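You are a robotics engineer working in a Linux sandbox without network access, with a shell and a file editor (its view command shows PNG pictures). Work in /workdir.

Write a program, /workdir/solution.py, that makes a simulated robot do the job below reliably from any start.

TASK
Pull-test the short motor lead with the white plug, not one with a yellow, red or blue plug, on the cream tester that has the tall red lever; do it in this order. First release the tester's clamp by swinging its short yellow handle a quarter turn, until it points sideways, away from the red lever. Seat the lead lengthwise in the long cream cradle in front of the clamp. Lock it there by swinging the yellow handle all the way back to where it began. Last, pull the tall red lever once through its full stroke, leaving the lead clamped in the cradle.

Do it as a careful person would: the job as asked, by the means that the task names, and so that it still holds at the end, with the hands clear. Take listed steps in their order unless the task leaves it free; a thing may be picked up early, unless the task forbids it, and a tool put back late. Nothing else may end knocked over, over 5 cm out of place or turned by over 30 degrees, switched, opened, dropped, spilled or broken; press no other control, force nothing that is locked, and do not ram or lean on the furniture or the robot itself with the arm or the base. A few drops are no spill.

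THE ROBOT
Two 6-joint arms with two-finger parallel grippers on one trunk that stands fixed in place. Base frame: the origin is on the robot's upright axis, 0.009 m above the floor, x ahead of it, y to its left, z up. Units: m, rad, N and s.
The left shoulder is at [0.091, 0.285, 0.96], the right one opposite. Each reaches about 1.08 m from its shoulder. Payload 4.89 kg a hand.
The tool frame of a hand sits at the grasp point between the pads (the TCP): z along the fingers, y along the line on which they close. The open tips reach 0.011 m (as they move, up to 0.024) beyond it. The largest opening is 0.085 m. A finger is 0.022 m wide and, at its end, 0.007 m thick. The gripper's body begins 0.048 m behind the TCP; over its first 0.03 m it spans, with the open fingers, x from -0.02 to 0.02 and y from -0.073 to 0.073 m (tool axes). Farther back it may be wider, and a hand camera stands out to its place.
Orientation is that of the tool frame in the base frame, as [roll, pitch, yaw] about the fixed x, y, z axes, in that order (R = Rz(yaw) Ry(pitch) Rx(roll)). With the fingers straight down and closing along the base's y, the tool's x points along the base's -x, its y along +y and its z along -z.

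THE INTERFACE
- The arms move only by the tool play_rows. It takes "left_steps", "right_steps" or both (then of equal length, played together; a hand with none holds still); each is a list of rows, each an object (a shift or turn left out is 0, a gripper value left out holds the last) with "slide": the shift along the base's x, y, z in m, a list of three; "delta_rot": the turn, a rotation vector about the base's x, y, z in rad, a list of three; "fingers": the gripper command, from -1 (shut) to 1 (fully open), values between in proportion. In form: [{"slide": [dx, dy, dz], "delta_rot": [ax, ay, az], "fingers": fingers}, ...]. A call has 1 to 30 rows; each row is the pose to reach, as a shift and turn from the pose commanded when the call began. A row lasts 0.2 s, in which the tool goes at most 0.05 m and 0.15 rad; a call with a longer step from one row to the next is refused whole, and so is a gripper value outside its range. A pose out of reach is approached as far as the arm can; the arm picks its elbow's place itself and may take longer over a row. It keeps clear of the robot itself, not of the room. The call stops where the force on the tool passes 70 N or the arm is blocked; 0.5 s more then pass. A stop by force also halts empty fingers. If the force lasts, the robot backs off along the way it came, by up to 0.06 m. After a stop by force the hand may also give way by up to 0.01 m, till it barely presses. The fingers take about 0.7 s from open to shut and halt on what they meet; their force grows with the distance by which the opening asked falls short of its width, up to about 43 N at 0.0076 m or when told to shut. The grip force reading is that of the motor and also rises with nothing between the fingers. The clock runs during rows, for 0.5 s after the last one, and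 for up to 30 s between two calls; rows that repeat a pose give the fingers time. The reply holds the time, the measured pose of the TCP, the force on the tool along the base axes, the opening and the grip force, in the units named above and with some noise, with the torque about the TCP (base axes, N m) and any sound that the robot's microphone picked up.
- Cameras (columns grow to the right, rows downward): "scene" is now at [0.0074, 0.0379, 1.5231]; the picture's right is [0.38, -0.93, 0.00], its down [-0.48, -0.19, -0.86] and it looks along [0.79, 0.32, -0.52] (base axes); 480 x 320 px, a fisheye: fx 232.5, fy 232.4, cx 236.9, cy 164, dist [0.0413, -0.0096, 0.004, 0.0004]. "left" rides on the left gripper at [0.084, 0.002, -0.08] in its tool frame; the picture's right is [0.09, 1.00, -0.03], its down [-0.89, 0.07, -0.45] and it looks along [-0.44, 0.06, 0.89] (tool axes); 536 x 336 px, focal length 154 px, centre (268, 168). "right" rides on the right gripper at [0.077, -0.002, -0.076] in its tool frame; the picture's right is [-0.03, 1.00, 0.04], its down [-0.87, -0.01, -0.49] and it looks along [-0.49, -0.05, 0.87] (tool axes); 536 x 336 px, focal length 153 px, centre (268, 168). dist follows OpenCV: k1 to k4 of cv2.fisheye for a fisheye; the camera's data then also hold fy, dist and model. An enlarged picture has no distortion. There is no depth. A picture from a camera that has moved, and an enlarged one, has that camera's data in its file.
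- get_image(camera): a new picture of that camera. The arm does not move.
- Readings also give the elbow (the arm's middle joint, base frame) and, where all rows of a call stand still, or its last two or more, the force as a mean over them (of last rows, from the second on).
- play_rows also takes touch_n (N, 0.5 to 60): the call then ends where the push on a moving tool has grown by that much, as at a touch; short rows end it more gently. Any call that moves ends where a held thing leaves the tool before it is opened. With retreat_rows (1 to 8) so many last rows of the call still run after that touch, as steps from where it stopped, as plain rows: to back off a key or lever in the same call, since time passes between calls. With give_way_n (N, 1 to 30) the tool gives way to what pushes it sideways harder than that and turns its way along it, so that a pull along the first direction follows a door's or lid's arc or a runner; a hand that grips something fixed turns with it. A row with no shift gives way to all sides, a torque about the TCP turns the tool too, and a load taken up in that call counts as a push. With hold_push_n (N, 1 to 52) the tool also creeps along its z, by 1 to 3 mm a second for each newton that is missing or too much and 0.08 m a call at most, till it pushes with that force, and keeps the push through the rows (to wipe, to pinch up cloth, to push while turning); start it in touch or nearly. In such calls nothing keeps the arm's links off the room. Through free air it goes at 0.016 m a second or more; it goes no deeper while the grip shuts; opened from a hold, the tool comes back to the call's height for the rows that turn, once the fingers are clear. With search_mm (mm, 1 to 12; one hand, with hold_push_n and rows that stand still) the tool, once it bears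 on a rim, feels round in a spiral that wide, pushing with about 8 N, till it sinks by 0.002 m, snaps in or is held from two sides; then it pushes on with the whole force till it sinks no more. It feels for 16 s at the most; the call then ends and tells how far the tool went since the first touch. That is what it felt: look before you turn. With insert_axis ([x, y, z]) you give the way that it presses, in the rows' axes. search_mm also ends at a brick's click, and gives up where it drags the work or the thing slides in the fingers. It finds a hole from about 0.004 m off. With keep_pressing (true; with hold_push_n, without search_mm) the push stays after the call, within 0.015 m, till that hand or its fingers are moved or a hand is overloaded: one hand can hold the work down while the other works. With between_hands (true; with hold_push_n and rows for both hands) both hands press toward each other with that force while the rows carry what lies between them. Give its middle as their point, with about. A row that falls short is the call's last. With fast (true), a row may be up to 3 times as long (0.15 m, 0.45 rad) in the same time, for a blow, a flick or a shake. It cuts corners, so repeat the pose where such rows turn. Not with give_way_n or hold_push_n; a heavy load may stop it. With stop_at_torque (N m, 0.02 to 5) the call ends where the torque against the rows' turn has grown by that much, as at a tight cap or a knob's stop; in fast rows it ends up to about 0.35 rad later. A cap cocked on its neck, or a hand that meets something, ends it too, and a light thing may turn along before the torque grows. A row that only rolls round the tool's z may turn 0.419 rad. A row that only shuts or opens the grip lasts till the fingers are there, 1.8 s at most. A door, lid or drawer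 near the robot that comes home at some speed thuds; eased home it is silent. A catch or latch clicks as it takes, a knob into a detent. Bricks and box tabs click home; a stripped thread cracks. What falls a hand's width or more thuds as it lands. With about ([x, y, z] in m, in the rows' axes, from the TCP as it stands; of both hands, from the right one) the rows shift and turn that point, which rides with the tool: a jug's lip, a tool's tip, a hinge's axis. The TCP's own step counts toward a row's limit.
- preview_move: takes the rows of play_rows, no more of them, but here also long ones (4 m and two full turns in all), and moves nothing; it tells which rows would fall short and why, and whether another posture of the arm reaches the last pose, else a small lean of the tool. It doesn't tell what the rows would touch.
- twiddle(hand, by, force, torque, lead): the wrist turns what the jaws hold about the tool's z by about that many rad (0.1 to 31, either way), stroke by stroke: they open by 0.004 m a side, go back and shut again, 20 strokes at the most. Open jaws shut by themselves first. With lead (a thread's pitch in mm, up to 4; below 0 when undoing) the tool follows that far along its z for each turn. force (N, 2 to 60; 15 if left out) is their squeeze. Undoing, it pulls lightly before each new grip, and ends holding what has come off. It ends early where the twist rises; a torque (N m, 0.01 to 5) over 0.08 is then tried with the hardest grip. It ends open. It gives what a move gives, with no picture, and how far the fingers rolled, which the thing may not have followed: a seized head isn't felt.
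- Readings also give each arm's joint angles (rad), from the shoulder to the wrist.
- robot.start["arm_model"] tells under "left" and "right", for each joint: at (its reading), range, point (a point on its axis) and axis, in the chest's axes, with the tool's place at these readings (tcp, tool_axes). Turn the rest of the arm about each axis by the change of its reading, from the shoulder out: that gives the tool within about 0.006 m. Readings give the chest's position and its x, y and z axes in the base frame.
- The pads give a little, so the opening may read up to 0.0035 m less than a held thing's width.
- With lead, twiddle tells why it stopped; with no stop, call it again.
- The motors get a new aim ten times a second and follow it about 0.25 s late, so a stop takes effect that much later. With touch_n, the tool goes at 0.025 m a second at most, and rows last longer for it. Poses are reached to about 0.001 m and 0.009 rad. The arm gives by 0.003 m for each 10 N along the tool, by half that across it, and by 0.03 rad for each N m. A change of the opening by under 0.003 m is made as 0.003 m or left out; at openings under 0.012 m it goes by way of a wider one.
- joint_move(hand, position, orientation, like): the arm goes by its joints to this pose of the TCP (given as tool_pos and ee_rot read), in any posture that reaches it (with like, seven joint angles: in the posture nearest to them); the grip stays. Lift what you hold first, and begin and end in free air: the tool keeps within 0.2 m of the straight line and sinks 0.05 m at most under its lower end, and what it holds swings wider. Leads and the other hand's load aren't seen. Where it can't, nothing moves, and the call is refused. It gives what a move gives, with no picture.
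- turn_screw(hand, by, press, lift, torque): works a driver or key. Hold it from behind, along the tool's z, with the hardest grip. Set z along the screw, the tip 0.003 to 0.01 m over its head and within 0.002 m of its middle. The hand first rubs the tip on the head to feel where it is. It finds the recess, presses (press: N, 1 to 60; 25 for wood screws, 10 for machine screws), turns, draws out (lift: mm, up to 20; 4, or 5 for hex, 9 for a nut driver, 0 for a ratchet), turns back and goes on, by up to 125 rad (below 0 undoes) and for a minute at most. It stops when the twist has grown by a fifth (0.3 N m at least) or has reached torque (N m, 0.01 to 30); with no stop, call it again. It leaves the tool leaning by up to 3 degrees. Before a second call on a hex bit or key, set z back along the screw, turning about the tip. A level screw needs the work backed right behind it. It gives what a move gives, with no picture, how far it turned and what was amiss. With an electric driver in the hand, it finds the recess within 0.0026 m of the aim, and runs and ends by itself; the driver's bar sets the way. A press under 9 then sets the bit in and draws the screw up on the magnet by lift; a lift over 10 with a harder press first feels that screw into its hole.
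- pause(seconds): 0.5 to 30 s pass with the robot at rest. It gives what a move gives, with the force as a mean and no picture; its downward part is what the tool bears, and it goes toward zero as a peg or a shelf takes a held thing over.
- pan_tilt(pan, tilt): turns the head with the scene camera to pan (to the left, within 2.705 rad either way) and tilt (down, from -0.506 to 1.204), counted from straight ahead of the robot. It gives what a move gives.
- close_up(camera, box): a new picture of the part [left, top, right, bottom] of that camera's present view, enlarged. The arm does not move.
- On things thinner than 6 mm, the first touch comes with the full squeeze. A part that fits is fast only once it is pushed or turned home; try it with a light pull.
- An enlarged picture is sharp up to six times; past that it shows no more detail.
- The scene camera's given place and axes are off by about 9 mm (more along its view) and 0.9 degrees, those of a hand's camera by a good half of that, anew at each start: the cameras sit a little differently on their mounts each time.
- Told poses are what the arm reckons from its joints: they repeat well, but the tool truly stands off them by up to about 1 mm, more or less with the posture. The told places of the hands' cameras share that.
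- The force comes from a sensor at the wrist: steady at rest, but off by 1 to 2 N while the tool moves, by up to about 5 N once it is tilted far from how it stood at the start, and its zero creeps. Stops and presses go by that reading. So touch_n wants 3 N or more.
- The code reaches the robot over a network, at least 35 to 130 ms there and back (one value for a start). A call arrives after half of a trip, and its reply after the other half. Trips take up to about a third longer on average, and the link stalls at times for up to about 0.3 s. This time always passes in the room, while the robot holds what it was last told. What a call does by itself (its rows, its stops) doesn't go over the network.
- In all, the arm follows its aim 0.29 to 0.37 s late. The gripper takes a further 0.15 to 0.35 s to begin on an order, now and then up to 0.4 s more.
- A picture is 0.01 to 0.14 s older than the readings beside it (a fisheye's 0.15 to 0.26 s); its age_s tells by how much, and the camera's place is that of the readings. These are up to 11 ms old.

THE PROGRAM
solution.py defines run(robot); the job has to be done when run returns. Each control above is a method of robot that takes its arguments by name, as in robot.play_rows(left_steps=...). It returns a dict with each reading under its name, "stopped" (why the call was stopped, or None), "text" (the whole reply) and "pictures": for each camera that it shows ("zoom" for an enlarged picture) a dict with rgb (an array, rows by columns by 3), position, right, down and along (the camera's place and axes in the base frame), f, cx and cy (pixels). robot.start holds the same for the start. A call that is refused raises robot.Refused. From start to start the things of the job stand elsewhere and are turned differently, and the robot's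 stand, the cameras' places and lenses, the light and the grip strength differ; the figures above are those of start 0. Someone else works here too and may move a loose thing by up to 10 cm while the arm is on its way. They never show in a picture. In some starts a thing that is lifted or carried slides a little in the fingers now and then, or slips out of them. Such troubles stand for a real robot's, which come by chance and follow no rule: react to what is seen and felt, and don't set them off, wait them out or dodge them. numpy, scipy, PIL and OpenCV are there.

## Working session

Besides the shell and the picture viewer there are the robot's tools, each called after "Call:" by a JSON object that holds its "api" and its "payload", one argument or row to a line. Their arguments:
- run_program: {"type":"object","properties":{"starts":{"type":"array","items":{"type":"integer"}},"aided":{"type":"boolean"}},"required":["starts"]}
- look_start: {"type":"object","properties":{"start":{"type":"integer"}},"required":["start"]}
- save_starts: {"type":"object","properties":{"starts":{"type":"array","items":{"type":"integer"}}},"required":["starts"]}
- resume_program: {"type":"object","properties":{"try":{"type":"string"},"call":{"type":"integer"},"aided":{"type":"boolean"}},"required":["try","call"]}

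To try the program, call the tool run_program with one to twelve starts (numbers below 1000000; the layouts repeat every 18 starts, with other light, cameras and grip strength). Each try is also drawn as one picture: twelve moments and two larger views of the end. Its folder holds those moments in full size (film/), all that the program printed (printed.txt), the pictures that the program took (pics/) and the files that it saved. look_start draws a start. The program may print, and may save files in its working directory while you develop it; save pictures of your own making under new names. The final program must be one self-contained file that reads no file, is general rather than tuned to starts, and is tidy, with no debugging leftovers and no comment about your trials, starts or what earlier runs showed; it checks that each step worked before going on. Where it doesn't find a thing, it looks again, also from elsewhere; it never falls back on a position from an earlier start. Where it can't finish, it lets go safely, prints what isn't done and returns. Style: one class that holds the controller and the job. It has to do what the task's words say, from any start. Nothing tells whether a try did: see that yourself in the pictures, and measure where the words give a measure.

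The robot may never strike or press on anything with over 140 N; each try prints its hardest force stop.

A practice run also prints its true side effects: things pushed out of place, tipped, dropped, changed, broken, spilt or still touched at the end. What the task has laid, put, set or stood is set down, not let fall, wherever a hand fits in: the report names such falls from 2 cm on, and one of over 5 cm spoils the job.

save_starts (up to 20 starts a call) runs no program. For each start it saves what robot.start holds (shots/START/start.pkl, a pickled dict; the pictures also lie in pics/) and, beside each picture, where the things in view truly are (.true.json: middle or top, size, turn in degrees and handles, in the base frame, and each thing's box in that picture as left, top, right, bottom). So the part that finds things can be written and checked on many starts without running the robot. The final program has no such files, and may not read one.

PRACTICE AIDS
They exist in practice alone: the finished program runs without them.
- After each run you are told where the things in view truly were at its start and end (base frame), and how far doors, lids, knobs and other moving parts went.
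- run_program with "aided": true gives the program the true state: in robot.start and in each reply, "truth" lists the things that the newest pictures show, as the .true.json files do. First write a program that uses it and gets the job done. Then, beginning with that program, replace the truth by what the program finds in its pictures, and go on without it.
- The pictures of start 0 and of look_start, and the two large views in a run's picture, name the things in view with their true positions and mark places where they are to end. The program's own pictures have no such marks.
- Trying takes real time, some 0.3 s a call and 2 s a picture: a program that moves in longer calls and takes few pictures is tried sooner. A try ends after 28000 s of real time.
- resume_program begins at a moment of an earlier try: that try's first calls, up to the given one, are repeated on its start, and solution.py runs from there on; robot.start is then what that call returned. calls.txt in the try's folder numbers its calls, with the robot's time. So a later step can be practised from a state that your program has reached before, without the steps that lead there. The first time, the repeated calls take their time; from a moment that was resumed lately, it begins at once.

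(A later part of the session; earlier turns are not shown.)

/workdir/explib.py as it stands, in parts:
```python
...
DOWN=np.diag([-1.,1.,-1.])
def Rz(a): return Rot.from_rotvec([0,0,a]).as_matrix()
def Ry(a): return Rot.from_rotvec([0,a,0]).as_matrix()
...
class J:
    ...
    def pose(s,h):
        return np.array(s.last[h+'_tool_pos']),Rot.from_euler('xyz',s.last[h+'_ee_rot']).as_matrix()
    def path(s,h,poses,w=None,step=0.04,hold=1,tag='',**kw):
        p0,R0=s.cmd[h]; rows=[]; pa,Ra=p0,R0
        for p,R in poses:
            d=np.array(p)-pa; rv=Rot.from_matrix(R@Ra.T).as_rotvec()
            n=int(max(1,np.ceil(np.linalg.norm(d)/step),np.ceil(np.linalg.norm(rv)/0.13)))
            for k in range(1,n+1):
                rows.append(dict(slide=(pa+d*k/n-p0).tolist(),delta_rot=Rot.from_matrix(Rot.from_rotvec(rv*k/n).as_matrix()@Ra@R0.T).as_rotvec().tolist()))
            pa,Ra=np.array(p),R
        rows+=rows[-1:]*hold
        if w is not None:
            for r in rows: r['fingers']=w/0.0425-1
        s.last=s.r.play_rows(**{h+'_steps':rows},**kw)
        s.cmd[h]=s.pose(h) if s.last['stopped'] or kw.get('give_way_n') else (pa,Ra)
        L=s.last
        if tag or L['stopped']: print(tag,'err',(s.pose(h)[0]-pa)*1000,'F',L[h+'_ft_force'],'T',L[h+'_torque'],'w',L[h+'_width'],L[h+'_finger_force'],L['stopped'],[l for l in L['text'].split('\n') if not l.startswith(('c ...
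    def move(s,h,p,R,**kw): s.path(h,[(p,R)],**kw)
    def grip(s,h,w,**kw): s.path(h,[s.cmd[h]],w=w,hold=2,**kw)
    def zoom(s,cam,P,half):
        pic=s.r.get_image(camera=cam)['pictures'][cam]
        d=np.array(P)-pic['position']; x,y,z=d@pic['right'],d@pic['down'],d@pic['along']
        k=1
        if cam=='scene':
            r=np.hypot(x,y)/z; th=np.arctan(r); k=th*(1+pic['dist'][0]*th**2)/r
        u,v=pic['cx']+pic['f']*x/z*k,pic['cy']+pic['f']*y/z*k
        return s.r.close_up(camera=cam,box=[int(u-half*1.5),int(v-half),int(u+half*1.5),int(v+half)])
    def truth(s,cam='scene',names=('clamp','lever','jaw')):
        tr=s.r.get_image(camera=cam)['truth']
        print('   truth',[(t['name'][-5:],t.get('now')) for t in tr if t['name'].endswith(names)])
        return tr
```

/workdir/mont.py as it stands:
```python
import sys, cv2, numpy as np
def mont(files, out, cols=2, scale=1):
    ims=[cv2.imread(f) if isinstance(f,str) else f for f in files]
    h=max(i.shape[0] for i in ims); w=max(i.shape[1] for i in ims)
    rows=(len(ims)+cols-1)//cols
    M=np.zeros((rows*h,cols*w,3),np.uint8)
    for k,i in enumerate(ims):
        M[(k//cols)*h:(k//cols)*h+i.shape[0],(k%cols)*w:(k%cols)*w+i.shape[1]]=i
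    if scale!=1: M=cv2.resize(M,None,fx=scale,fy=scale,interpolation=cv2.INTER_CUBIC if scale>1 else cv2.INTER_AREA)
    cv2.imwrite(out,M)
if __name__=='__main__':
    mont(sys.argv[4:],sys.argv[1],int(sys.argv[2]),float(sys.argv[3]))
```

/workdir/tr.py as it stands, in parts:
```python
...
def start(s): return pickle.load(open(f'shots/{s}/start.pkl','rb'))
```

Call:
{"api": "run_program", "payload": {
  "starts": [0],
  "aided": true
}}

```text
start 0: the program ran to its end; ended at 72 s after 43 calls; force stops 0; side effects: none; picture: runs/005_start0/film.png
truly, at the start (base frame, m): pull tester clamp middle [0.756, 0.063, 0.867], turned to 90.0 degrees (shut 0.0, open 90.0); finished motor lead middle [0.671, 0.433, 0.78], turned -95.0 degrees; pull tester cradle top [0.621, 0.068, 0.836], turned -92.0 degrees; pull tester lever middle [0.695, 0.171, 0.947], turned to -0.0 degrees (shut 0.0, open 60.0); pull tester zero button middle [0.508, -0.044, 0.823], slid to -0.0 (shut 0.0, open 0.004); pull tester power switch middle [0.512, 0.051, 0.83], turned to 0.0 degrees (shut 0.0, open 90.0); pull tester jaw middle [0.682, 0.066, 0.843], turned to 92.0 degrees (shut 0.0, open 94.0); finished motor lead middle [0.676, 0.385, 0.78], turned -91.0 degrees; finished motor lead middle [0.674, 0.338, 0.78], turned -92.0 degrees; sleeved lead tray middle [0.474, 0.413, 0.778], turned -94.0 degrees; crimped motor lead middle [0.472, 0.39, 0.78], turned -95.0 degrees; finished motor lead middle [0.685, 0.473, 0.78], turned -92.0 degrees; crimped lead tray middle [0.679, 0.408, 0.778], turned -94.0 degrees; crimped motor lead middle [0.47, 0.344, 0.78], turned -92.0 degrees; crimped motor lead middle [0.481, 0.48, 0.78], turned -95.0 degrees; shim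 tube middle [0.795, 0.304, 0.822], turned 100.0 degrees
truly, at the end (base frame, m): pull tester clamp middle [0.72, 0.029, 0.867], turned to 1.2 degrees (shut 0.0, open 90.0); finished motor lead middle [0.671, 0.433, 0.78], turned -95.0 degrees; pull tester cradle top [0.621, 0.068, 0.836], turned -92.0 degrees; pull tester lever middle [0.695, 0.171, 0.947], turned to -0.0 degrees (shut 0.0, open 60.0); finished motor lead middle [0.676, 0.385, 0.78], turned -91.0 degrees; crimped lead tray middle [0.679, 0.408, 0.778], turned -94.0 degrees; finished motor lead middle [0.685, 0.473, 0.78], turned -92.0 degrees; finished motor lead middle [0.674, 0.338, 0.78], turned -92.0 degrees; shim tube middle [0.795, 0.304, 0.822], turned 100.0 degrees; sleeved lead tray middle [0.474, 0.413, 0.778], turned -94.0 degrees; crimped motor lead middle [0.481, 0.48, 0.78], turned -95.0 degrees; crimped motor lead middle [0.472, 0.39, 0.78], turned -95.0 degrees; crimped motor lead middle [0.47, 0.344, 0.78], turned -92.0 degrees; pull tester jaw middle [0.693, 0.065, 0.855], turned to 1.2 degrees (shut 0.0, open 94.0); pull tester zero button middle [0.508, -0.044, 0.823], slid to -0.0 (shut 0.0, open 0.004)
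truly, parts that move: pull tester clamp turns from 0 (shut) to 90 (open) degrees: 90 at the start, -0 to 90 on the way, 1.2 at the end; pull tester lever turns from 0 (shut) to 60 (open) degrees: -0 at the start, -0 to -0 on the way, -0 at the end; pull tester zero button slides from 0 (shut) to 4 (open) mm: -0 at the start, -0 to -0 on the way, -0 at the end; pull tester power switch turns from 0 (shut) to 90 (open) degrees: 0 at the start, 0 to 0 on the way, 0 at the end; pull tester jaw turns from 0 (shut) to 94 (open) degrees: 92 at the start, -0 to 92 on the way, 1.2 at the end; sleeve heater heat dial turns from 0 (shut) to 100 (open) degrees: 0 at the start, 0 to 0 on the way, 0 at the end; sleeve heater power switch turns from 0 (shut) to 90 (open) degrees: 0 at the start, 0 to 0 on the way, 0 at the end
ed one']
    [('pull tester clamp', 21.1)]
a-80 err [-0.1352  6.751  22.    ] F [-3.4, 13.5, 42.9] T [0.13, 0.04, 0.17] w 0.0 33.2 None []
    [('pull tester clamp', 13.6)]
a-88 err [ 0.904   6.9255 21.9   ] F [-1.0, 12.8, 41.9] T [0.13, 0.11, 0.19] w 0.0 32.6 None []
    [('pull tester clamp', 5.6)]
a-90 err [ 0.9186  6.8859 22.2   ] F [-1.0, 13.1, 42.6] T [0.12, 0.0, 0.18] w 0.0 32.5 None []
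    [('pull tester clamp', 3.4)]
a-92 err [ 1.3307  6.783  22.    ] F [-0.5, 13.5, 42.5] T [0.06, 0.03, 0.16] w 0.0 32.4 None []
    [('pull tester clamp', 1.7)]
a-94 err [ 1.5382  6.7169 22.    ] F [2.4, 13.0, 41.6] T [0.19, -0.04, 0.28] w 0.0 32.4 None []
    [('pull tester clamp', -0.0)]
open err [ 2.2382  6.8169 22.5   ] F [-0.2, 0.1, 0.0] T [0.0, -0.03, -0.02] w 0.0301 0.0 None []
   truth [('clamp', 1.2), ('lever', -0.0), ('r jaw', 1.2)]
down err [-21.2395 -33.7755   2.0494] F [-0.2, 0.6, 0.2] T [-0.07, -0.03, -0.01] w 0.0406 0.0 None []
grip err [-21.2395 -33.7755   2.1494] F [-0.4, 0.4, 0.3] T [-0.05, -0.06, -0.01] w 0.0 29.1 None []
a5 err [-20.8845 -33.5885   2.7122] F [0.2, -0.3, 0.6] T [0.06, 0.05, 0.01] w 0.0 28.3 None []
    [('pull tester lever', -0.0)]
a15 err [-21.4305 -33.7121   2.5591] F [0.1, -0.1, 0.0] T [0.06, 0.03, 0.0] w 0.0 29.3 None []
    [('pull tester lever', -0.0)]
a30 err [-21.167  -34.2841   2.2577] F [0.2, -0.3, 0.6] T [0.08, 0.06, -0.02] w 0.0 28.9 None []
    [('pull tester lever', -0.0)]
a45 err [-21.102  -34.3911   2.6749] F [0.4, -0.7, 0.7] T [0.13, 0.09, 0.03] w 0.0 28.6 None []
    [('pull tester lever', -0.0)]
a55 err [-21.694  -33.6261   2.1265] F [-0.3, -0.6, 0.8] T [0.1, 0.0, 0.02] w 0.0 28.6 None []
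    [('pull tester lever', -0.0)]
a58 err [-21.4313 -33.6211   2.0097] F [-0.2, -1.1, 0.2] T [0.17, -0.02, 0.05] w 0.0 28.8 None []
    [('pull tester lever', -0.0)]
a60 err [-21.2026 -34.144    2.9059] F [0.2, -1.2, 0.7] T [0.19, 0.07, 0.04] w 0.0 29.0 None []
    [('pull tester lever', -0.0)]
a62 err [-20.8221 -33.8611   2.8089] F [0.4, -1.2, 0.4] T [0.19, 0.07, 0.05] w 0.0 29.2 None []
    [('pull tester lever', -0.0)]
   truth [('clamp', 1.2), ('lever', -0.0), ('r jaw', 1.2)]
a45 err [-21.202  -34.0911   2.2749] F [0.3, -0.6, -0.3] T [0.09, 0.01, -0.01] w 0.0 27.9 None []
a20 err [-21.3297 -33.7151   2.0285] F [-0.5, 0.3, 0.4] T [-0.02, -0.06, -0.03] w 0.0 28.7 None []
open err [-21.3297 -33.8151   2.1285] F [-0.6, 0.0, 0.2] T [0.0, -0.06, -0.02] w 0.04 0.0 None []
   truth [('clamp', 1.2), ('lever', -0.0), ('r jaw', 1.2)]
```

```bash
cd /workdir && head -12 runs/005_start0/printed.txt; ls runs/005_start0/pics | grep png; python3 mont.py tmp/m.png 2 1 $(ls runs/005_start0/pics/*zoom.png)
```

```text
down err [-12.1828  -8.4325  11.8   ] F [0.3, 5.6, 17.2] T [0.11, 0.19, -0.12] w 0.0384 8.7 None []
grip err [-12.1828  -5.4325  19.4   ] F [1.4, 12.2, 29.6] T [0.35, 0.15, -0.61] w 0.0147 43.0 None []
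[('pull tester clamp', 81.7), ('finished motor lead', None), ('pull tester cradle', None)]
a-10 err [-12.4389  -1.9408  19.5   ] F [-1.2, 20.8, 29.4] T [0.37, -0.04, -0.67] w 0.0134 42.9 None []
    [('pull tester clamp', 73.8)]
a-30 err [-12.2008   2.0739  19.9   ] F [3.6, 29.6, 28.3] T [0.91, 0.03, -0.9] w 0.0122 42.8 None []
    [('pull tester clamp', 54.8)]
a-60 err [-13.2349   1.5453  22.6   ] F [-0.9, 0.4, 4.6] T [-0.03, 0.03, -0.02] w 0.0 32.9 stopped in row 6 (right hand): the held thing left the tool; the commanded pose is now the measured one ['stopped in row 6 (right hand): the held thing left the tool; the commanded pose is now the measured one']
    [('pull tester clamp', 21.1)]
a-80 err [-0.1352  6.751  22.    ] F [-3.4, 13.5, 42.9] T [0.13, 0.04, 0.17] w 0.0 33.2 None []
    [('pull tester clamp', 13.6)]
a-88 err [ 0.904   6.9255 21.9   ] F [-1.0, 12.8, 41.9] T [0.13, 0.11, 0.19] w 0.0 32.6 None []
000_left.png
000_right.png
000_scene.png
018_scene.png
021_right.png
022_zoom.png
039_scene.png
045_scene.png
050_left.png
051_zoom.png
052_left.png
053_zoom.png
```

View /workdir/runs/005_start0/film.png

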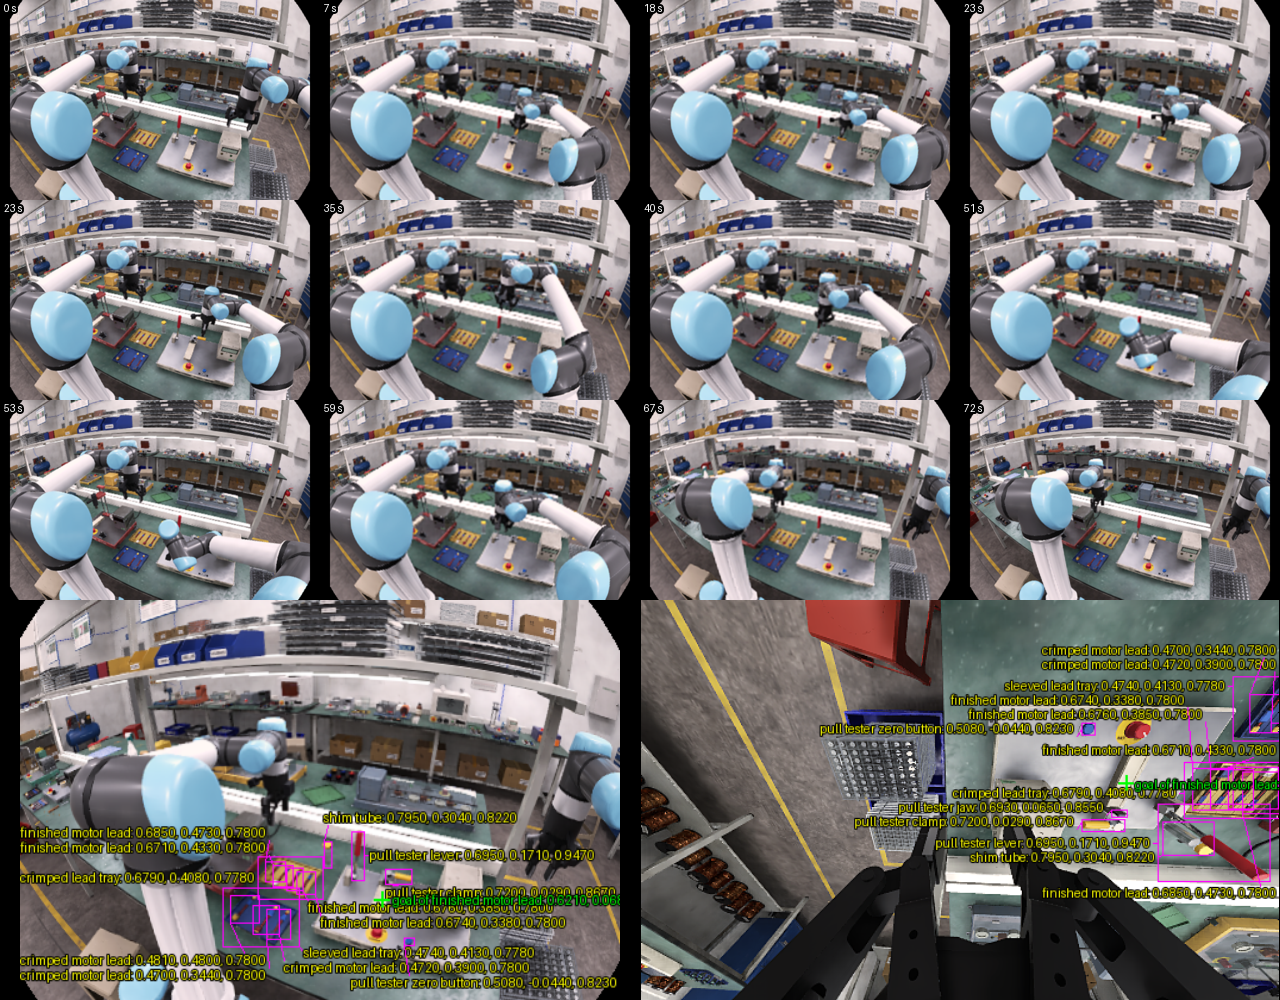

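```bash
cd /workdir && cat > kin.py <<'E'
import numpy as np
from scipy.spatial.transform import Rotation as Rot
from scipy.optimize import least_squares
class Arm:
    def __init__(s,st,h):
        m=st['arm_model'][h]; s.m={k:np.array(v,float) for k,v in m.items()}; s.o=np.array(st['chest position'])
    def fk(s,q,pts=False):
        R=np.eye(3); t=np.zeros(3); P=[]
        for i in range(7):
            P.append(R@s.m['point'][i]+t+s.o)
            Ri=Rot.from_rotvec(s.m['axis'][i]*(q[i]-s.m['at'][i])).as_matrix()
            t=t+R@(s.m['point'][i]-Ri@s.m['point'][i]); R=R@Ri
        return (R@s.m['tcp']+t+s.o,R@s.m['tool_axes'].T)+((np.array(P),) if pts else ())
    def ik(s,p,R):
        def f(q):
            a,b=s.fk(q); return np.r_[a-p,0.3*Rot.from_matrix(b@R.T).as_rotvec(),1e-4*(q-s.m['at'])]
        r=least_squares(f,s.m['at'],bounds=(s.m['range'][:,0]-1e-6,s.m['range'][:,1]+1e-6))
        return r.x,np.linalg.norm(r.fun[:6])
E
python3 - <<'E'
from kin import *; from tr import *; from explib import *
A=Arm(start(0),'right'); c=np.array([0.621,0.068,0.836]); B=Rz(np.radians(-2.25))
for p in ([0.152,0,0.241],[0.152,0,0.041],[0.075,0.105,0.264],[0.075,0.105,0.164]):
    print(p,A.ik(c+B@p,B@DOWN))
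E
python3 mont.py tmp/m.png 3 1 $(ls runs/005_start0/pics/*zoom.png)
```

```text
[0.152, 0, 0.241] (array([0.4359, 1.1072, 0.    , 0.0349, 1.1659, 1.5675, 0.4754]), np.float64(0.011035129228371942))
[0.152, 0, 0.041] (array([0.4382, 1.0242, 0.    , 0.7053, 1.7293, 1.5708, 0.4777]), np.float64(9.720686283844133e-08))
[0.075, 0.105, 0.264] (array([ 0.5848,  1.0873, -0.    ,  0.0349,  1.177 ,  1.5633,  0.6245]), np.float64(0.025348405246182964))
[0.075, 0.105, 0.164] (array([0.5901, 1.0977, 0.    , 0.2458, 1.3434, 1.5708, 0.6296]), np.float64(4.769988492807668e-07))
```

View /workdir/tmp/m.png

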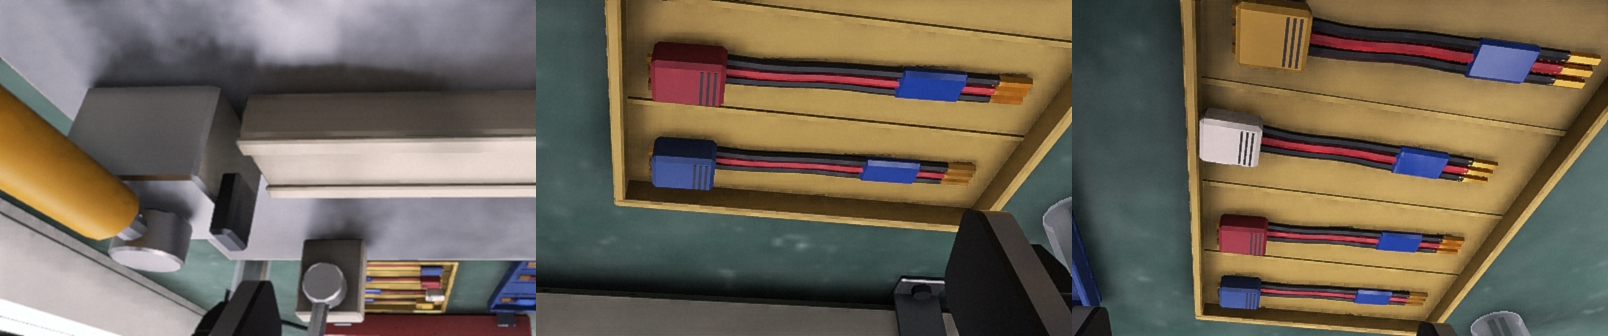

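```bash
cd /workdir && cat explib.py > solution.py; cat >> solution.py <<'E'
def run(robot):
    j=J(robot)
    T={t['name']:t for t in robot.start['truth']}
    c=np.array(T['pull tester cradle']['top']); yaw=np.radians(-2.25)
    B=Rz(yaw)
    h='left'
    def now(n): return [t.get('now') for t in j.last['truth'] if n in t['name']]
    def lead(p): 
        L=[t for t in j.last['truth'] if t['name']=='finished motor lead']
        t=min(L,key=lambda t:np.linalg.norm(np.array(t['centre'])-p)); return t['centre'],t['yaw'],t['tilt'],t['foot_top_z']
    def cl(a,z=0.0): return (c+B@(np.array([0.1,0,0.031+0.010+z])+Rz(a)@[0.052,0,0]),B@Rz(a)@DOWN)
    j.move(h,*cl(0,0.22),w=0.035,tag='over')
    j.move(h,*cl(0),tag='down')
    j.grip(h,0,tag='grip')
    prev=0
    for a in (-10,-45,-80,-90,-93):
        j.path(h,[cl(np.radians(b)) for b in np.linspace(prev,a,7)[1:]],tag=f'a{a}'); prev=a
        print('   ',now('clamp'))
    j.grip(h,0.03)
    j.move(h,*cl(np.radians(-90),0.05))
    print('   ',now('clamp'))
    # probe cradle
    for v in (0,0.016,-0.05):
        j.move(h,c+B@[0,v,0.05],B@DOWN,w=0,hold=3)
        j.move(h,c+B@[0,v,-0.005],B@DOWN,touch_n=4,step=0.002,hold=0)
        print('cradle',v,j.pose(h)[0][2]-c[2])
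        j.move(h,c+B@[0,v,0.05],B@DOWN)
    j.move(h,c+B@[-0.1,0,0.1],B@DOWN)
    L=np.array([0.671,0.433,0.775]); BL=Rz(np.radians(-5))
    j.move(h,L+[-0.1,0,0.16],BL@DOWN,w=0.028)
    j.move(h,L+BL@[-0.015,0,0.06],BL@DOWN)
    robot.get_image(camera=h)
    j.move(h,L+BL@[-0.015,0,0.015],BL@DOWN,touch_n=4,step=0.002,hold=0)
    print('tray',j.pose(h)[0][2]-L[2],lead(L))
    z=j.pose(h)[0][2]-L[2]+0.002
    j.move(h,L+BL@[-0.015,0,z],BL@DOWN,tag='up')
    j.grip(h,0,tag='grip wires')
    print(lead(L))
    j.move(h,L+BL@[-0.015,0,0.12],BL@DOWN,tag='lift',step=0.02)
    robot.get_image(camera=h)
    j.zoom(h,L+BL@[-0.015,0,0.10],70)
    print(lead(L+[0,0,0.1]))
    j.move(h,c+B@[-0.08,0.25,0.1],B@DOWN)
    j.move(h,c+B@[-0.08,0.0,0.1],B@DOWN)
    j.move(h,c+B@[-0.015,0.0,z+0.02],B@DOWN,tag='over cradle')
    j.zoom(h,c+B@[-0.015,0,0.02],80)
    print(lead(c))
    j.move(h,c+B@[-0.015,0.0,z-0.005],B@DOWN,touch_n=4,step=0.002,hold=0)
    print('seat',j.pose(h)[0][2]-c[2],lead(c))
    j.zoom('scene',c,25)
    j.move(h,j.cmd[h][0]+[0,0,0.001],B@DOWN)
    j.grip(h,0.022,tag='open')
    j.move(h,c+B@[0.015,0.0,0.08],B@DOWN)
    print(lead(c))
    j.zoom(h,c,80)
    j.move(h,*cl(np.radians(-90),0.05),w=0.035)
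    j.move(h,*cl(np.radians(-90)),tag='down')
    j.grip(h,0,tag='grip')
    prev=-90
    for a in (-45,-20,-10,-5,0,3):
        j.path(h,[cl(np.radians(b)) for b in np.linspace(prev,a,7)[1:]],tag=f'a{a}'); prev=a
        print('   ',now('clamp'),now('jaw'))
    j.grip(h,0.03)
    j.move(h,*cl(0,0.05))
    print('   ',now('clamp'),now('jaw'),lead(c))
    j.move(h,c+B@[0.05,0.0,0.09],B@DOWN)
    j.zoom(h,c,80)
    j.move(h,c+B@[0.05,0.0,0.25],B@DOWN,w=0.04)
    def lv(a,z=0.0): return (c+B@(np.array([0.06,0.105,0.015+z])+Ry(0.1-a)@[0,0,0.15]),B@Ry(-a*0.5)@DOWN)
    j.move(h,*lv(0,0.08),tag='over')
    j.move(h,*lv(0),tag='down',step=0.02)
    j.grip(h,0,tag='grip')
    j.truth()
    prev=0
    for a in (5,15,30,45,55,60,62):
        j.path(h,[lv(np.radians(b)) for b in np.linspace(prev,a,5)[1:]],tag=f'a{a}'); prev=a
        print('   ',now('lever'))
    j.zoom('scene',c+[0,0.05,0.05],35)
    for a in (45,20):
        j.path(h,[lv(np.radians(b)) for b in np.linspace(prev,a,7)[1:]],tag=f'a{a}'); prev=a
    j.grip(h,0.04,tag='open')
    j.move(h,*lv(np.radians(20),0.1))
    j.truth()
E
```

```text
(no output)
```

Call:
{"api": "run_program", "payload": {
  "starts": [0],
  "aided": true
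}}

```text
start 0: the program crashed; ended at 61 s after 30 calls; force stops 0; side effects: none; picture: runs/006_start0/film.png
truly, at the start (base frame, m): pull tester clamp middle [0.756, 0.063, 0.867], turned to 90.0 degrees (shut 0.0, open 90.0); finished motor lead middle [0.671, 0.433, 0.78], turned -95.0 degrees; pull tester cradle top [0.621, 0.068, 0.836], turned -92.0 degrees; pull tester lever middle [0.695, 0.171, 0.947], turned to -0.0 degrees (shut 0.0, open 60.0); pull tester zero button middle [0.508, -0.044, 0.823], slid to -0.0 (shut 0.0, open 0.004); pull tester power switch middle [0.512, 0.051, 0.83], turned to 0.0 degrees (shut 0.0, open 90.0); pull tester jaw middle [0.682, 0.066, 0.843], turned to 92.0 degrees (shut 0.0, open 94.0); finished motor lead middle [0.676, 0.385, 0.78], turned -91.0 degrees; finished motor lead middle [0.674, 0.338, 0.78], turned -92.0 degrees; sleeved lead tray middle [0.474, 0.413, 0.778], turned -94.0 degrees; crimped motor lead middle [0.472, 0.39, 0.78], turned -95.0 degrees; finished motor lead middle [0.685, 0.473, 0.78], turned -92.0 degrees; crimped lead tray middle [0.679, 0.408, 0.778], turned -94.0 degrees; crimped motor lead middle [0.47, 0.344, 0.78], turned -92.0 degrees; crimped motor lead middle [0.481, 0.48, 0.78], turned -95.0 degrees; shim tube middle [0.795, 0.304, 0.822], turned 100.0 degrees
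truly, at the end (base frame, m): pull tester clamp middle [0.72, 0.029, 0.867], turned to -0.0 degrees (shut 0.0, open 90.0); finished motor lead middle [0.671, 0.432, 0.78], turned -96.0 degrees; pull tester cradle top [0.621, 0.068, 0.836], turned -92.0 degrees; pull tester lever middle [0.695, 0.171, 0.947], turned to -0.0 degrees (shut 0.0, open 60.0); finished motor lead middle [0.685, 0.473, 0.78], turned -92.0 degrees; crimped lead tray middle [0.679, 0.408, 0.778], turned -94.0 degrees; finished motor lead middle [0.676, 0.385, 0.78], turned -91.0 degrees; finished motor lead middle [0.674, 0.338, 0.78], turned -92.0 degrees; shim tube middle [0.795, 0.304, 0.822], turned 100.0 degrees; sleeved lead tray middle [0.474, 0.413, 0.778], turned -94.0 degrees; crimped motor lead middle [0.481, 0.48, 0.78], turned -95.0 degrees; crimped motor lead middle [0.472, 0.39, 0.78], turned -95.0 degrees; crimped motor lead middle [0.47, 0.344, 0.78], turned -92.0 degrees; pull tester zero button middle [0.508, -0.044, 0.823], slid to -0.0 (shut 0.0, open 0.004); pull tester power switch middle [0.512, 0.051, 0.83], turned to 0.0 degrees (shut 0.0, open 90.0); pull tester jaw middle [0.694, 0.065, 0.855], turned to 0.0 degrees (shut 0.0, open 94.0)
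truly, parts that move: pull tester clamp turns from 0 (shut) to 90 (open) degrees: 90 at the start, -0 to 90 on the way, -0 at the end; pull tester lever turns from 0 (shut) to 60 (open) degrees: -0 at the start, -0 to -0 on the way, -0 at the end; pull tester zero button slides from 0 (shut) to 4 (open) mm: -0 at the start, -0 to -0 on the way, -0 at the end; pull tester power switch turns from 0 (shut) to 90 (open) degrees: 0 at the start, 0 to 0 on the way, 0 at the end; pull tester jaw turns from 0 (shut) to 94 (open) degrees: 92 at the start, -0 to 92 on the way, 0 at the end; sleeve heater heat dial turns from 0 (shut) to 100 (open) degrees: 0 at the start, 0 to 0 on the way, 0 at the end; sleeve heater power switch turns from 0 (shut) to 90 (open) degrees: 0 at the start, 0 to 0 on the way, 0 at the end
063  -0.0385  8.1   ] F [0.2, 0.2, 0.5] T [0.0, 0.05, 0.01] w 0.0 31.4 stopped in row 27 (left hand): the force on the tool changed by as much as was asked; the commanded pose now lies on the row's line, as far along as the tool got ["stopped in row 27 (left hand): the force on the tool changed by as much as was asked; the commanded pose now lies on the row's line, as far along as the tool got"]
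cradle -0.05 0.0030999999999999917
 err [ 0.1429 -0.1073  8.    ] F [0.1, 0.3, 1.1] T [-0.04, 0.04, 0.01] w 0.0282 0.0 stopped in row 21 (left hand): the force on the tool changed by as much as was asked; the commanded pose now lies on the row's line, as far along as the tool got ["stopped in row 21 (left hand): the force on the tool changed by as much as was asked; the commanded pose now lies on the row's line, as far along as the tool got"]
tray 0.02300000000000002 ([0.671, 0.433, 0.78], -95.0, 0, [0.775, 0.786])
up err [ 0.2429 -0.1073  0.2   ] F [0.2, -0.3, 0.0] T [0.05, 0.01, 0.0] w 0.0282 0.0 None []
grip wires err [ 0.0429 -0.2073  2.    ] F [0.0, 0.6, 0.8] T [-0.03, 0.0, 0.0] w 0.0 32.6 stopped in row 3 (left hand): the held thing left the tool; the commanded pose is now the measured one ['stopped in row 3 (left hand): the held thing left the tool; the commanded pose is now the measured one']
([0.671, 0.432, 0.78], -96.0, 0, [0.775, 0.786])
lift err [ -0.5571  -0.1073 -55.5   ] F [0.2, 0.1, -0.1] T [-0.01, 0.03, -0.01] w 0.0 35.1 stopped in row 3 (left hand): the held thing left the tool; the commanded pose is now the measured one ['stopped in row 3 (left hand): the held thing left the tool; the commanded pose is now the measured one']
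Traceback (most recent call last):
  File "solution.py", line 82, in run
    j.zoom(h,L+BL@[-0.015,0,0.10],70)
    ~~~~~~^^^^^^^^^^^^^^^^^^^^^^^^^^^
  File "solution.py", line 37, in zoom
    return s.r.close_up(camera=cam,box=[int(u-half*1.5),int(v-half),int(u+half*1.5),int(v+half)])
           ~~~~~~~~~~~~^^^^^^^^^^^^^^^^^^^^^^^^^^^^^^^^^^^^^^^^^^^^^^^^^^^^^^^^^^^^^^^^^^^^^^^^^^
Refused: 350 is not a number from 0 to 336
```

```bash
cd /workdir && head -24 runs/006_start0/printed.txt | cut -c1-140; python3 mont.py tmp/m.png 2 1.3 $(ls runs/006_start0/pics/*left.png | tail -2)
```

```text
over err [-0.3828 -0.8325 -0.2   ] F [-0.5, 0.6, -0.6] T [-0.06, -0.08, 0.0] w 0.0352 0.0 None []
down err [ 0.0172 -0.2325  0.3   ] F [0.1, 0.2, 0.0] T [-0.03, 0.02, 0.01] w 0.0352 0.1 None []
grip err [0.1172 0.0675 0.4   ] F [0.2, 1.4, 2.8] T [0.29, 0.81, -0.2] w 0.0192 42.5 None []
a-10 err [0.2611 0.8592 0.5   ] F [-0.2, 4.9, -0.5] T [-0.3, -0.74, -0.07] w 0.0189 42.6 None []
    [80.0]
a-45 err [-0.1205  0.6108  0.4   ] F [0.9, 4.4, 0.0] T [0.11, 0.22, -0.03] w 0.0189 42.8 None []
    [44.9]
a-80 err [-0.0352  0.951   0.5   ] F [0.0, 5.5, 0.0] T [-0.27, -0.5, 0.07] w 0.0189 43.0 None []
    [10.2]
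a-90 err [-0.0814  0.7859  0.4   ] F [-0.4, 3.5, 0.2] T [-0.23, -0.58, 0.15] w 0.0189 42.8 None []
    [0.1]
a-93 err [2.5352 0.6078 0.3   ] F [8.9, 3.0, -0.2] T [-0.07, 0.06, 1.16] w 0.0192 42.5 None []
    [-0.0]
    [-0.0]
 err [ 0.  -0.1 28.1] F [-0.6, 0.2, 0.2] T [-0.02, -0.09, 0.01] w 0.0 30.6 stopped in row 16 (left hand): the force on the tool changed by a
cradle 0 0.02310000000000001
 err [-0.1282  0.1123 31.    ] F [-0.1, 0.2, 0.6] T [-0.01, 0.0, 0.0] w 0.0 31.1 stopped in row 14 (left hand): the force on the tool change
cradle 0.016 0.026000000000000023
 err [ 0.063  -0.0385  8.1   ] F [0.2, 0.2, 0.5] T [0.0, 0.05, 0.01] w 0.0 31.4 stopped in row 27 (left hand): the force on the tool changed
cradle -0.05 0.0030999999999999917
 err [ 0.1429 -0.1073  8.    ] F [0.1, 0.3, 1.1] T [-0.04, 0.04, 0.01] w 0.0282 0.0 stopped in row 21 (left hand): the force on the tool cha
tray 0.02300000000000002 ([0.671, 0.433, 0.78], -95.0, 0, [0.775, 0.786])
up err [ 0.2429 -0.1073  0.2   ] F [0.2, -0.3, 0.0] T [0.05, 0.01, 0.0] w 0.0282 0.0 None []
grip wires err [ 0.0429 -0.2073  2.    ] F [0.0, 0.6, 0.8] T [-0.03, 0.0, 0.0] w 0.0 32.6 stopped in row 3 (left hand): the held thing left 
```

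View /workdir/tmp/m.png

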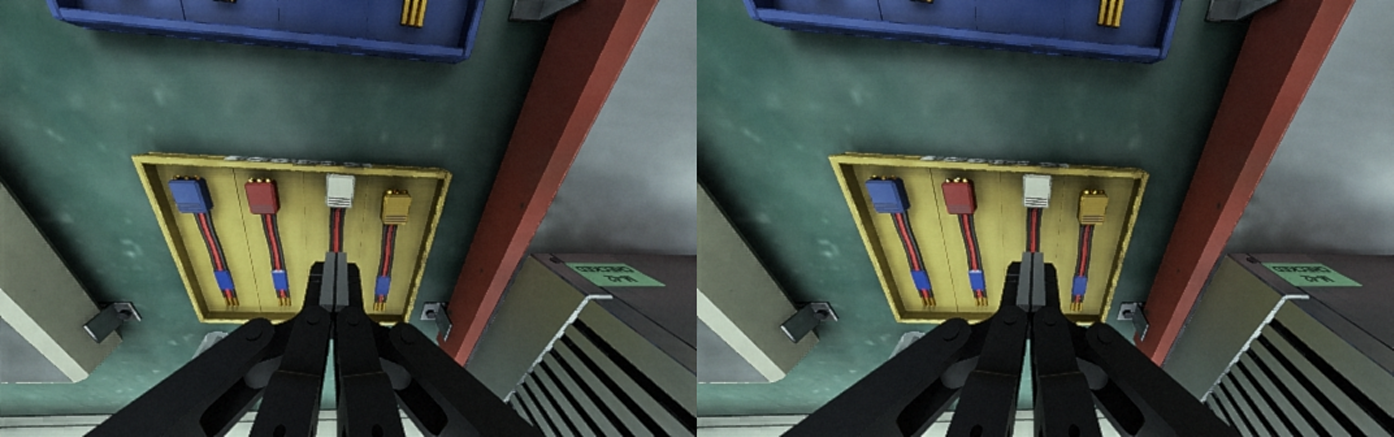

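```bash
cd /workdir && python3 - <<'E'
s=open('explib.py').read()
s=s.replace("box=[int(u-half*1.5),int(v-half),int(u+half*1.5),int(v+half)]","box=[max(0,int(u-half*1.5)),max(0,int(v-half)),min(pic['rgb'].shape[1],int(u+half*1.5)),min(pic['rgb'].shape[0],int(v+half))]")
s=s.replace("L['stopped'],[l for l","(L['stopped'] or '')[25:70],[l for l").replace("('clock','left'","('stopped','clock','left'")
open('explib.py','w').write(s)
t=open('solution.py').read()
t=t[t.index('def run(robot)'):]
a=t.index('    # probe cradle'); b=t.index("    j.move(h,c+B@[-0.1,0,0.1]")
t=t[:a]+"    j.move(h,c+B@[0.1,0,0.1],B@DOWN)\n"+t[b:]
t=t.replace('-0.015,0','-0.041,0').replace("-L[2]+0.002","-L[2]+0.004").replace("j.grip(h,0.022","j.grip(h,0.028")
open('solution.py','w').write(s+t)
E
```

```text
(no output)
```

Call:
{"api": "run_program", "payload": {
  "starts": [0],
  "aided": true
}}

```text
start 0: the program ran to its end; ended at 111 s after 68 calls; force stops 0; side effects: none; picture: runs/007_start0/film.png
truly, at the start (base frame, m): pull tester clamp middle [0.756, 0.063, 0.867], turned to 90.0 degrees (shut 0.0, open 90.0); finished motor lead middle [0.671, 0.433, 0.78], turned -95.0 degrees; pull tester cradle top [0.621, 0.068, 0.836], turned -92.0 degrees; pull tester lever middle [0.695, 0.171, 0.947], turned to -0.0 degrees (shut 0.0, open 60.0); pull tester zero button middle [0.508, -0.044, 0.823], slid to -0.0 (shut 0.0, open 0.004); pull tester power switch middle [0.512, 0.051, 0.83], turned to 0.0 degrees (shut 0.0, open 90.0); pull tester jaw middle [0.682, 0.066, 0.843], turned to 92.0 degrees (shut 0.0, open 94.0); finished motor lead middle [0.676, 0.385, 0.78], turned -91.0 degrees; finished motor lead middle [0.674, 0.338, 0.78], turned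 -92.0 degrees; sleeved lead tray middle [0.474, 0.413, 0.778], turned -94.0 degrees; crimped motor lead middle [0.472, 0.39, 0.78], turned -95.0 degrees; finished motor lead middle [0.685, 0.473, 0.78], turned -92.0 degrees; crimped lead tray middle [0.679, 0.408, 0.778], turned -94.0 degrees; crimped motor lead middle [0.47, 0.344, 0.78], turned -92.0 degrees; crimped motor lead middle [0.481, 0.48, 0.78], turned -95.0 degrees; shim tube middle [0.795, 0.304, 0.822], turned 100.0 degrees
truly, at the end (base frame, m): pull tester clamp middle [0.756, 0.062, 0.867], turned to 89.1 degrees (shut 0.0, open 90.0); finished motor lead middle [0.621, 0.069, 0.841], turned -92.0 degrees; pull tester cradle top [0.621, 0.068, 0.836], turned -92.0 degrees; pull tester lever middle [0.695, 0.171, 0.947], turned to -0.0 degrees (shut 0.0, open 60.0); pull tester jaw middle [0.682, 0.066, 0.843], turned to 91.0 degrees (shut 0.0, open 94.0); pull tester power switch middle [0.512, 0.051, 0.83], turned to 0.0 degrees (shut 0.0, open 90.0); pull tester zero button middle [0.508, -0.044, 0.823], slid to -0.0 (shut 0.0, open 0.004); shim tube middle [0.795, 0.304, 0.822], turned 100.0 degrees; finished motor lead middle [0.674, 0.338, 0.78], turned -92.0 degrees; finished motor lead middle [0.676, 0.385, 0.78], turned -91.0 degrees; crimped lead tray middle [0.679, 0.408, 0.778], turned -94.0 degrees; crimped motor lead middle [0.47, 0.344, 0.78], turned -92.0 degrees; crimped motor lead middle [0.472, 0.39, 0.78], turned -95.0 degrees; sleeved lead tray middle [0.474, 0.413, 0.778], turned -94.0 degrees; finished motor lead middle [0.685, 0.473, 0.78], turned -92.0 degrees
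truly, parts that move: pull tester clamp turns from 0 (shut) to 90 (open) degrees: 90 at the start, -0 to 90 on the way, 89.1 at the end; pull tester lever turns from 0 (shut) to 60 (open) degrees: -0 at the start, -0 to 60 on the way, -0 at the end; pull tester zero button slides from 0 (shut) to 4 (open) mm: -0 at the start, -0 to -0 on the way, -0 at the end; pull tester power switch turns from 0 (shut) to 90 (open) degrees: 0 at the start, 0 to 0 on the way, 0 at the end; pull tester jaw turns from 0 (shut) to 94 (open) degrees: 92 at the start, -0 to 92 on the way, 91 at the end; sleeve heater heat dial turns from 0 (shut) to 100 (open) degrees: 0 at the start, 0 to 0 on the way, 0 at the end; sleeve heater power switch turns from 0 (shut) to 90 (open) degrees: 0 at the start, 0 to 0 on the way, 0 at the end
 0.068, 0.841], -92.0, 0, [0.836, 0.847])
open err [ 0.7  0.4 -0.2] F [-0.1, 0.1, -0.1] T [-0.01, -0.04, 0.0] w 0.0275 0.0  []
([0.621, 0.069, 0.841], -92.0, 0, [0.836, 0.847])
down err [ 0.4186 -0.2141  0.1   ] F [0.5, 0.6, -0.1] T [-0.07, 0.05, 0.0] w 0.0349 0.0  []
grip err [ 0.3186 -0.3141  0.3   ] F [-0.8, 0.3, 1.7] T [0.03, 0.26, 0.09] w 0.0189 43.1  []
a-45 err [ 0.8795 -0.1892  0.4   ] F [2.8, 0.1, -0.2] T [-0.39, 0.01, -0.15] w 0.0189 42.7  []
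    [44.7] [45.7]
a-20 err [1.149  0.0157 0.2   ] F [2.5, 0.7, -0.2] T [-0.35, -0.65, -0.19] w 0.0189 42.7  []
    [69.6] [71.1]
a-10 err [1.1611 0.1592 0.3   ] F [5.8, -0.6, 0.6] T [0.26, 0.65, -0.11] w 0.0189 42.3  []
    [79.6] [81.3]
a-5 err [0.9928 0.0883 0.2   ] F [0.5, 1.4, -0.1] T [-0.16, -0.72, -0.13] w 0.0189 42.3  []
    [84.5] [86.4]
a0 err [1.5172 0.1675 0.3   ] F [4.1, 2.2, -0.3] T [-0.25, -0.78, -0.31] w 0.0189 42.4  []
    [89.2] [91.2]
a3 err [ 1.1816 -1.8547  0.2   ] F [4.0, -2.9, 0.0] T [-0.29, -0.37, -1.12] w 0.0192 42.7  []
    [90.0] [92.0]
    [89.1] [91.0] ([0.621, 0.069, 0.841], -92.0, 0, [0.835, 0.847])
over err [ 0.4605 -0.0755  0.0494] F [-0.1, 0.8, 0.0] T [-0.12, -0.03, 0.01] w 0.0403 0.1  []
down err [ 0.4605 -0.2755 -0.3506] F [0.4, 0.3, 0.2] T [-0.04, 0.05, 0.0] w 0.0403 0.0  []
grip err [ 0.6605  0.6245 -0.5506] F [0.6, 2.9, 0.9] T [0.5, 0.23, 0.19] w 0.0192 42.9  []
   truth [('clamp', 89.1), ('lever', -0.0), ('r jaw', 91.0)]
a5 err [ 1.9155  0.8115 -0.2878] F [5.1, 3.6, -0.7] T [-0.14, -0.4, -0.01] w 0.0192 42.8  []
    [4.7]
a15 err [ 2.3695  0.7879 -0.0409] F [6.8, 4.6, -0.6] T [-0.11, -0.45, -0.1] w 0.0192 43.0  []
    [15.3]
a30 err [3.333  1.0159 0.4577] F [8.5, 2.1, -1.5] T [-0.27, -0.42, 0.15] w 0.0192 42.6  []
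    [30.8]
a45 err [4.298  0.8089 1.3749] F [12.6, 2.4, -0.9] T [0.01, -0.65, -0.04] w 0.0192 42.7  []
    [46.3]
a55 err [5.106  0.7739 2.7265] F [13.8, 2.8, 0.1] T [-0.19, -0.84, -0.02] w 0.0192 43.0  []
    [56.3]
a60 err [7.1974 0.456  6.2059] F [19.9, 2.2, 8.5] T [0.2, -0.6, 0.18] w 0.0192 42.8  ['heard: thud']
    [60.0]
a62 err [9.6779 0.6389 9.9089] F [25.6, 1.3, 14.9] T [0.5, -0.65, 0.4] w 0.0192 42.8  []
    [60.0]
a45 err [ 1.998   0.7089 -0.3251] F [4.6, 5.4, -2.1] T [-0.29, 0.05, -0.22] w 0.0192 42.9  []
a20 err [-0.0297  0.8849 -0.1715] F [0.9, 4.3, -0.6] T [0.13, 0.27, 0.04] w 0.0192 42.5  []
open err [ 0.7703  0.7849 -0.1715] F [-0.1, -0.1, -1.2] T [0.04, -0.03, 0.0] w 0.0403 0.1  []
   truth [('clamp', 89.1), ('lever', -0.0), ('r jaw', 91.0)]
```

```bash
cd /workdir && sed -n 15,27p runs/007_start0/printed.txt | cut -c1-150; ls runs/007_start0/pics | grep png | tr '\n' ' '; python3 mont.py tmp/m.png 3 0.9 $(ls runs/007_start0/pics/*zoom.png)
```

```text
 err [-0.356  -0.3734  7.9   ] F [0.2, 0.3, 0.9] T [-0.06, 0.06, 0.01] w 0.0272 0.0 and): the force on the tool changed by as muc []
tray 0.02290000000000003 ([0.671, 0.433, 0.78], -95.0, 0, [0.775, 0.786])
up err [0.744  0.2266 0.1   ] F [-0.2, 0.4, -0.3] T [-0.06, -0.03, -0.02] w 0.0272 0.1  []
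grip wires err [0.744  0.2266 0.1   ] F [-0.1, 0.2, -0.2] T [-0.03, -0.02, -0.01] w 0.0179 42.7  []
([0.671, 0.433, 0.78], -95.0, 0, [0.775, 0.786])
lift err [0.644  0.1266 0.4   ] F [-0.2, 0.1, -0.5] T [-0.01, -0.02, 0.0] w 0.0179 42.2  []
([0.671, 0.433, 0.874], -95.0, 0, [0.868, 0.879])
over cradle err [ 0.3684  0.5903 -0.2   ] F [0.0, 0.4, -0.1] T [-0.05, -0.02, 0.01] w 0.0179 42.7  []
([0.62, 0.068, 0.861], -92.0, 0, [0.855, 0.867])
 err [-0.0316  0.5903  5.3   ] F [0.1, 0.8, 0.0] T [-0.1, 0.02, 0.02] w 0.0179 42.8 and): the force on the tool changed by as muc []
seat 0.027200000000000002 ([0.62, 0.068, 0.841], -92.0, 0, [0.836, 0.847])
open err [ 0.7  0.4 -0.2] F [-0.1, 0.1, -0.1] T [-0.01, -0.04, 0.0] w 0.0275 0.0  []
([0.621, 0.069, 0.841], -92.0, 0, [0.836, 0.847])
000_left.png 000_right.png 000_scene.png 020_left.png 026_left.png 028_left.png 029_zoom.png 034_left.png 035_zoom.png 037_scene.png 038_zoom.png 042_left.png 043_zoom.png 060_left.png 061_zoom.png 068_scene.png 078_scene.png 079_zoom.png 085_scene.png 
```

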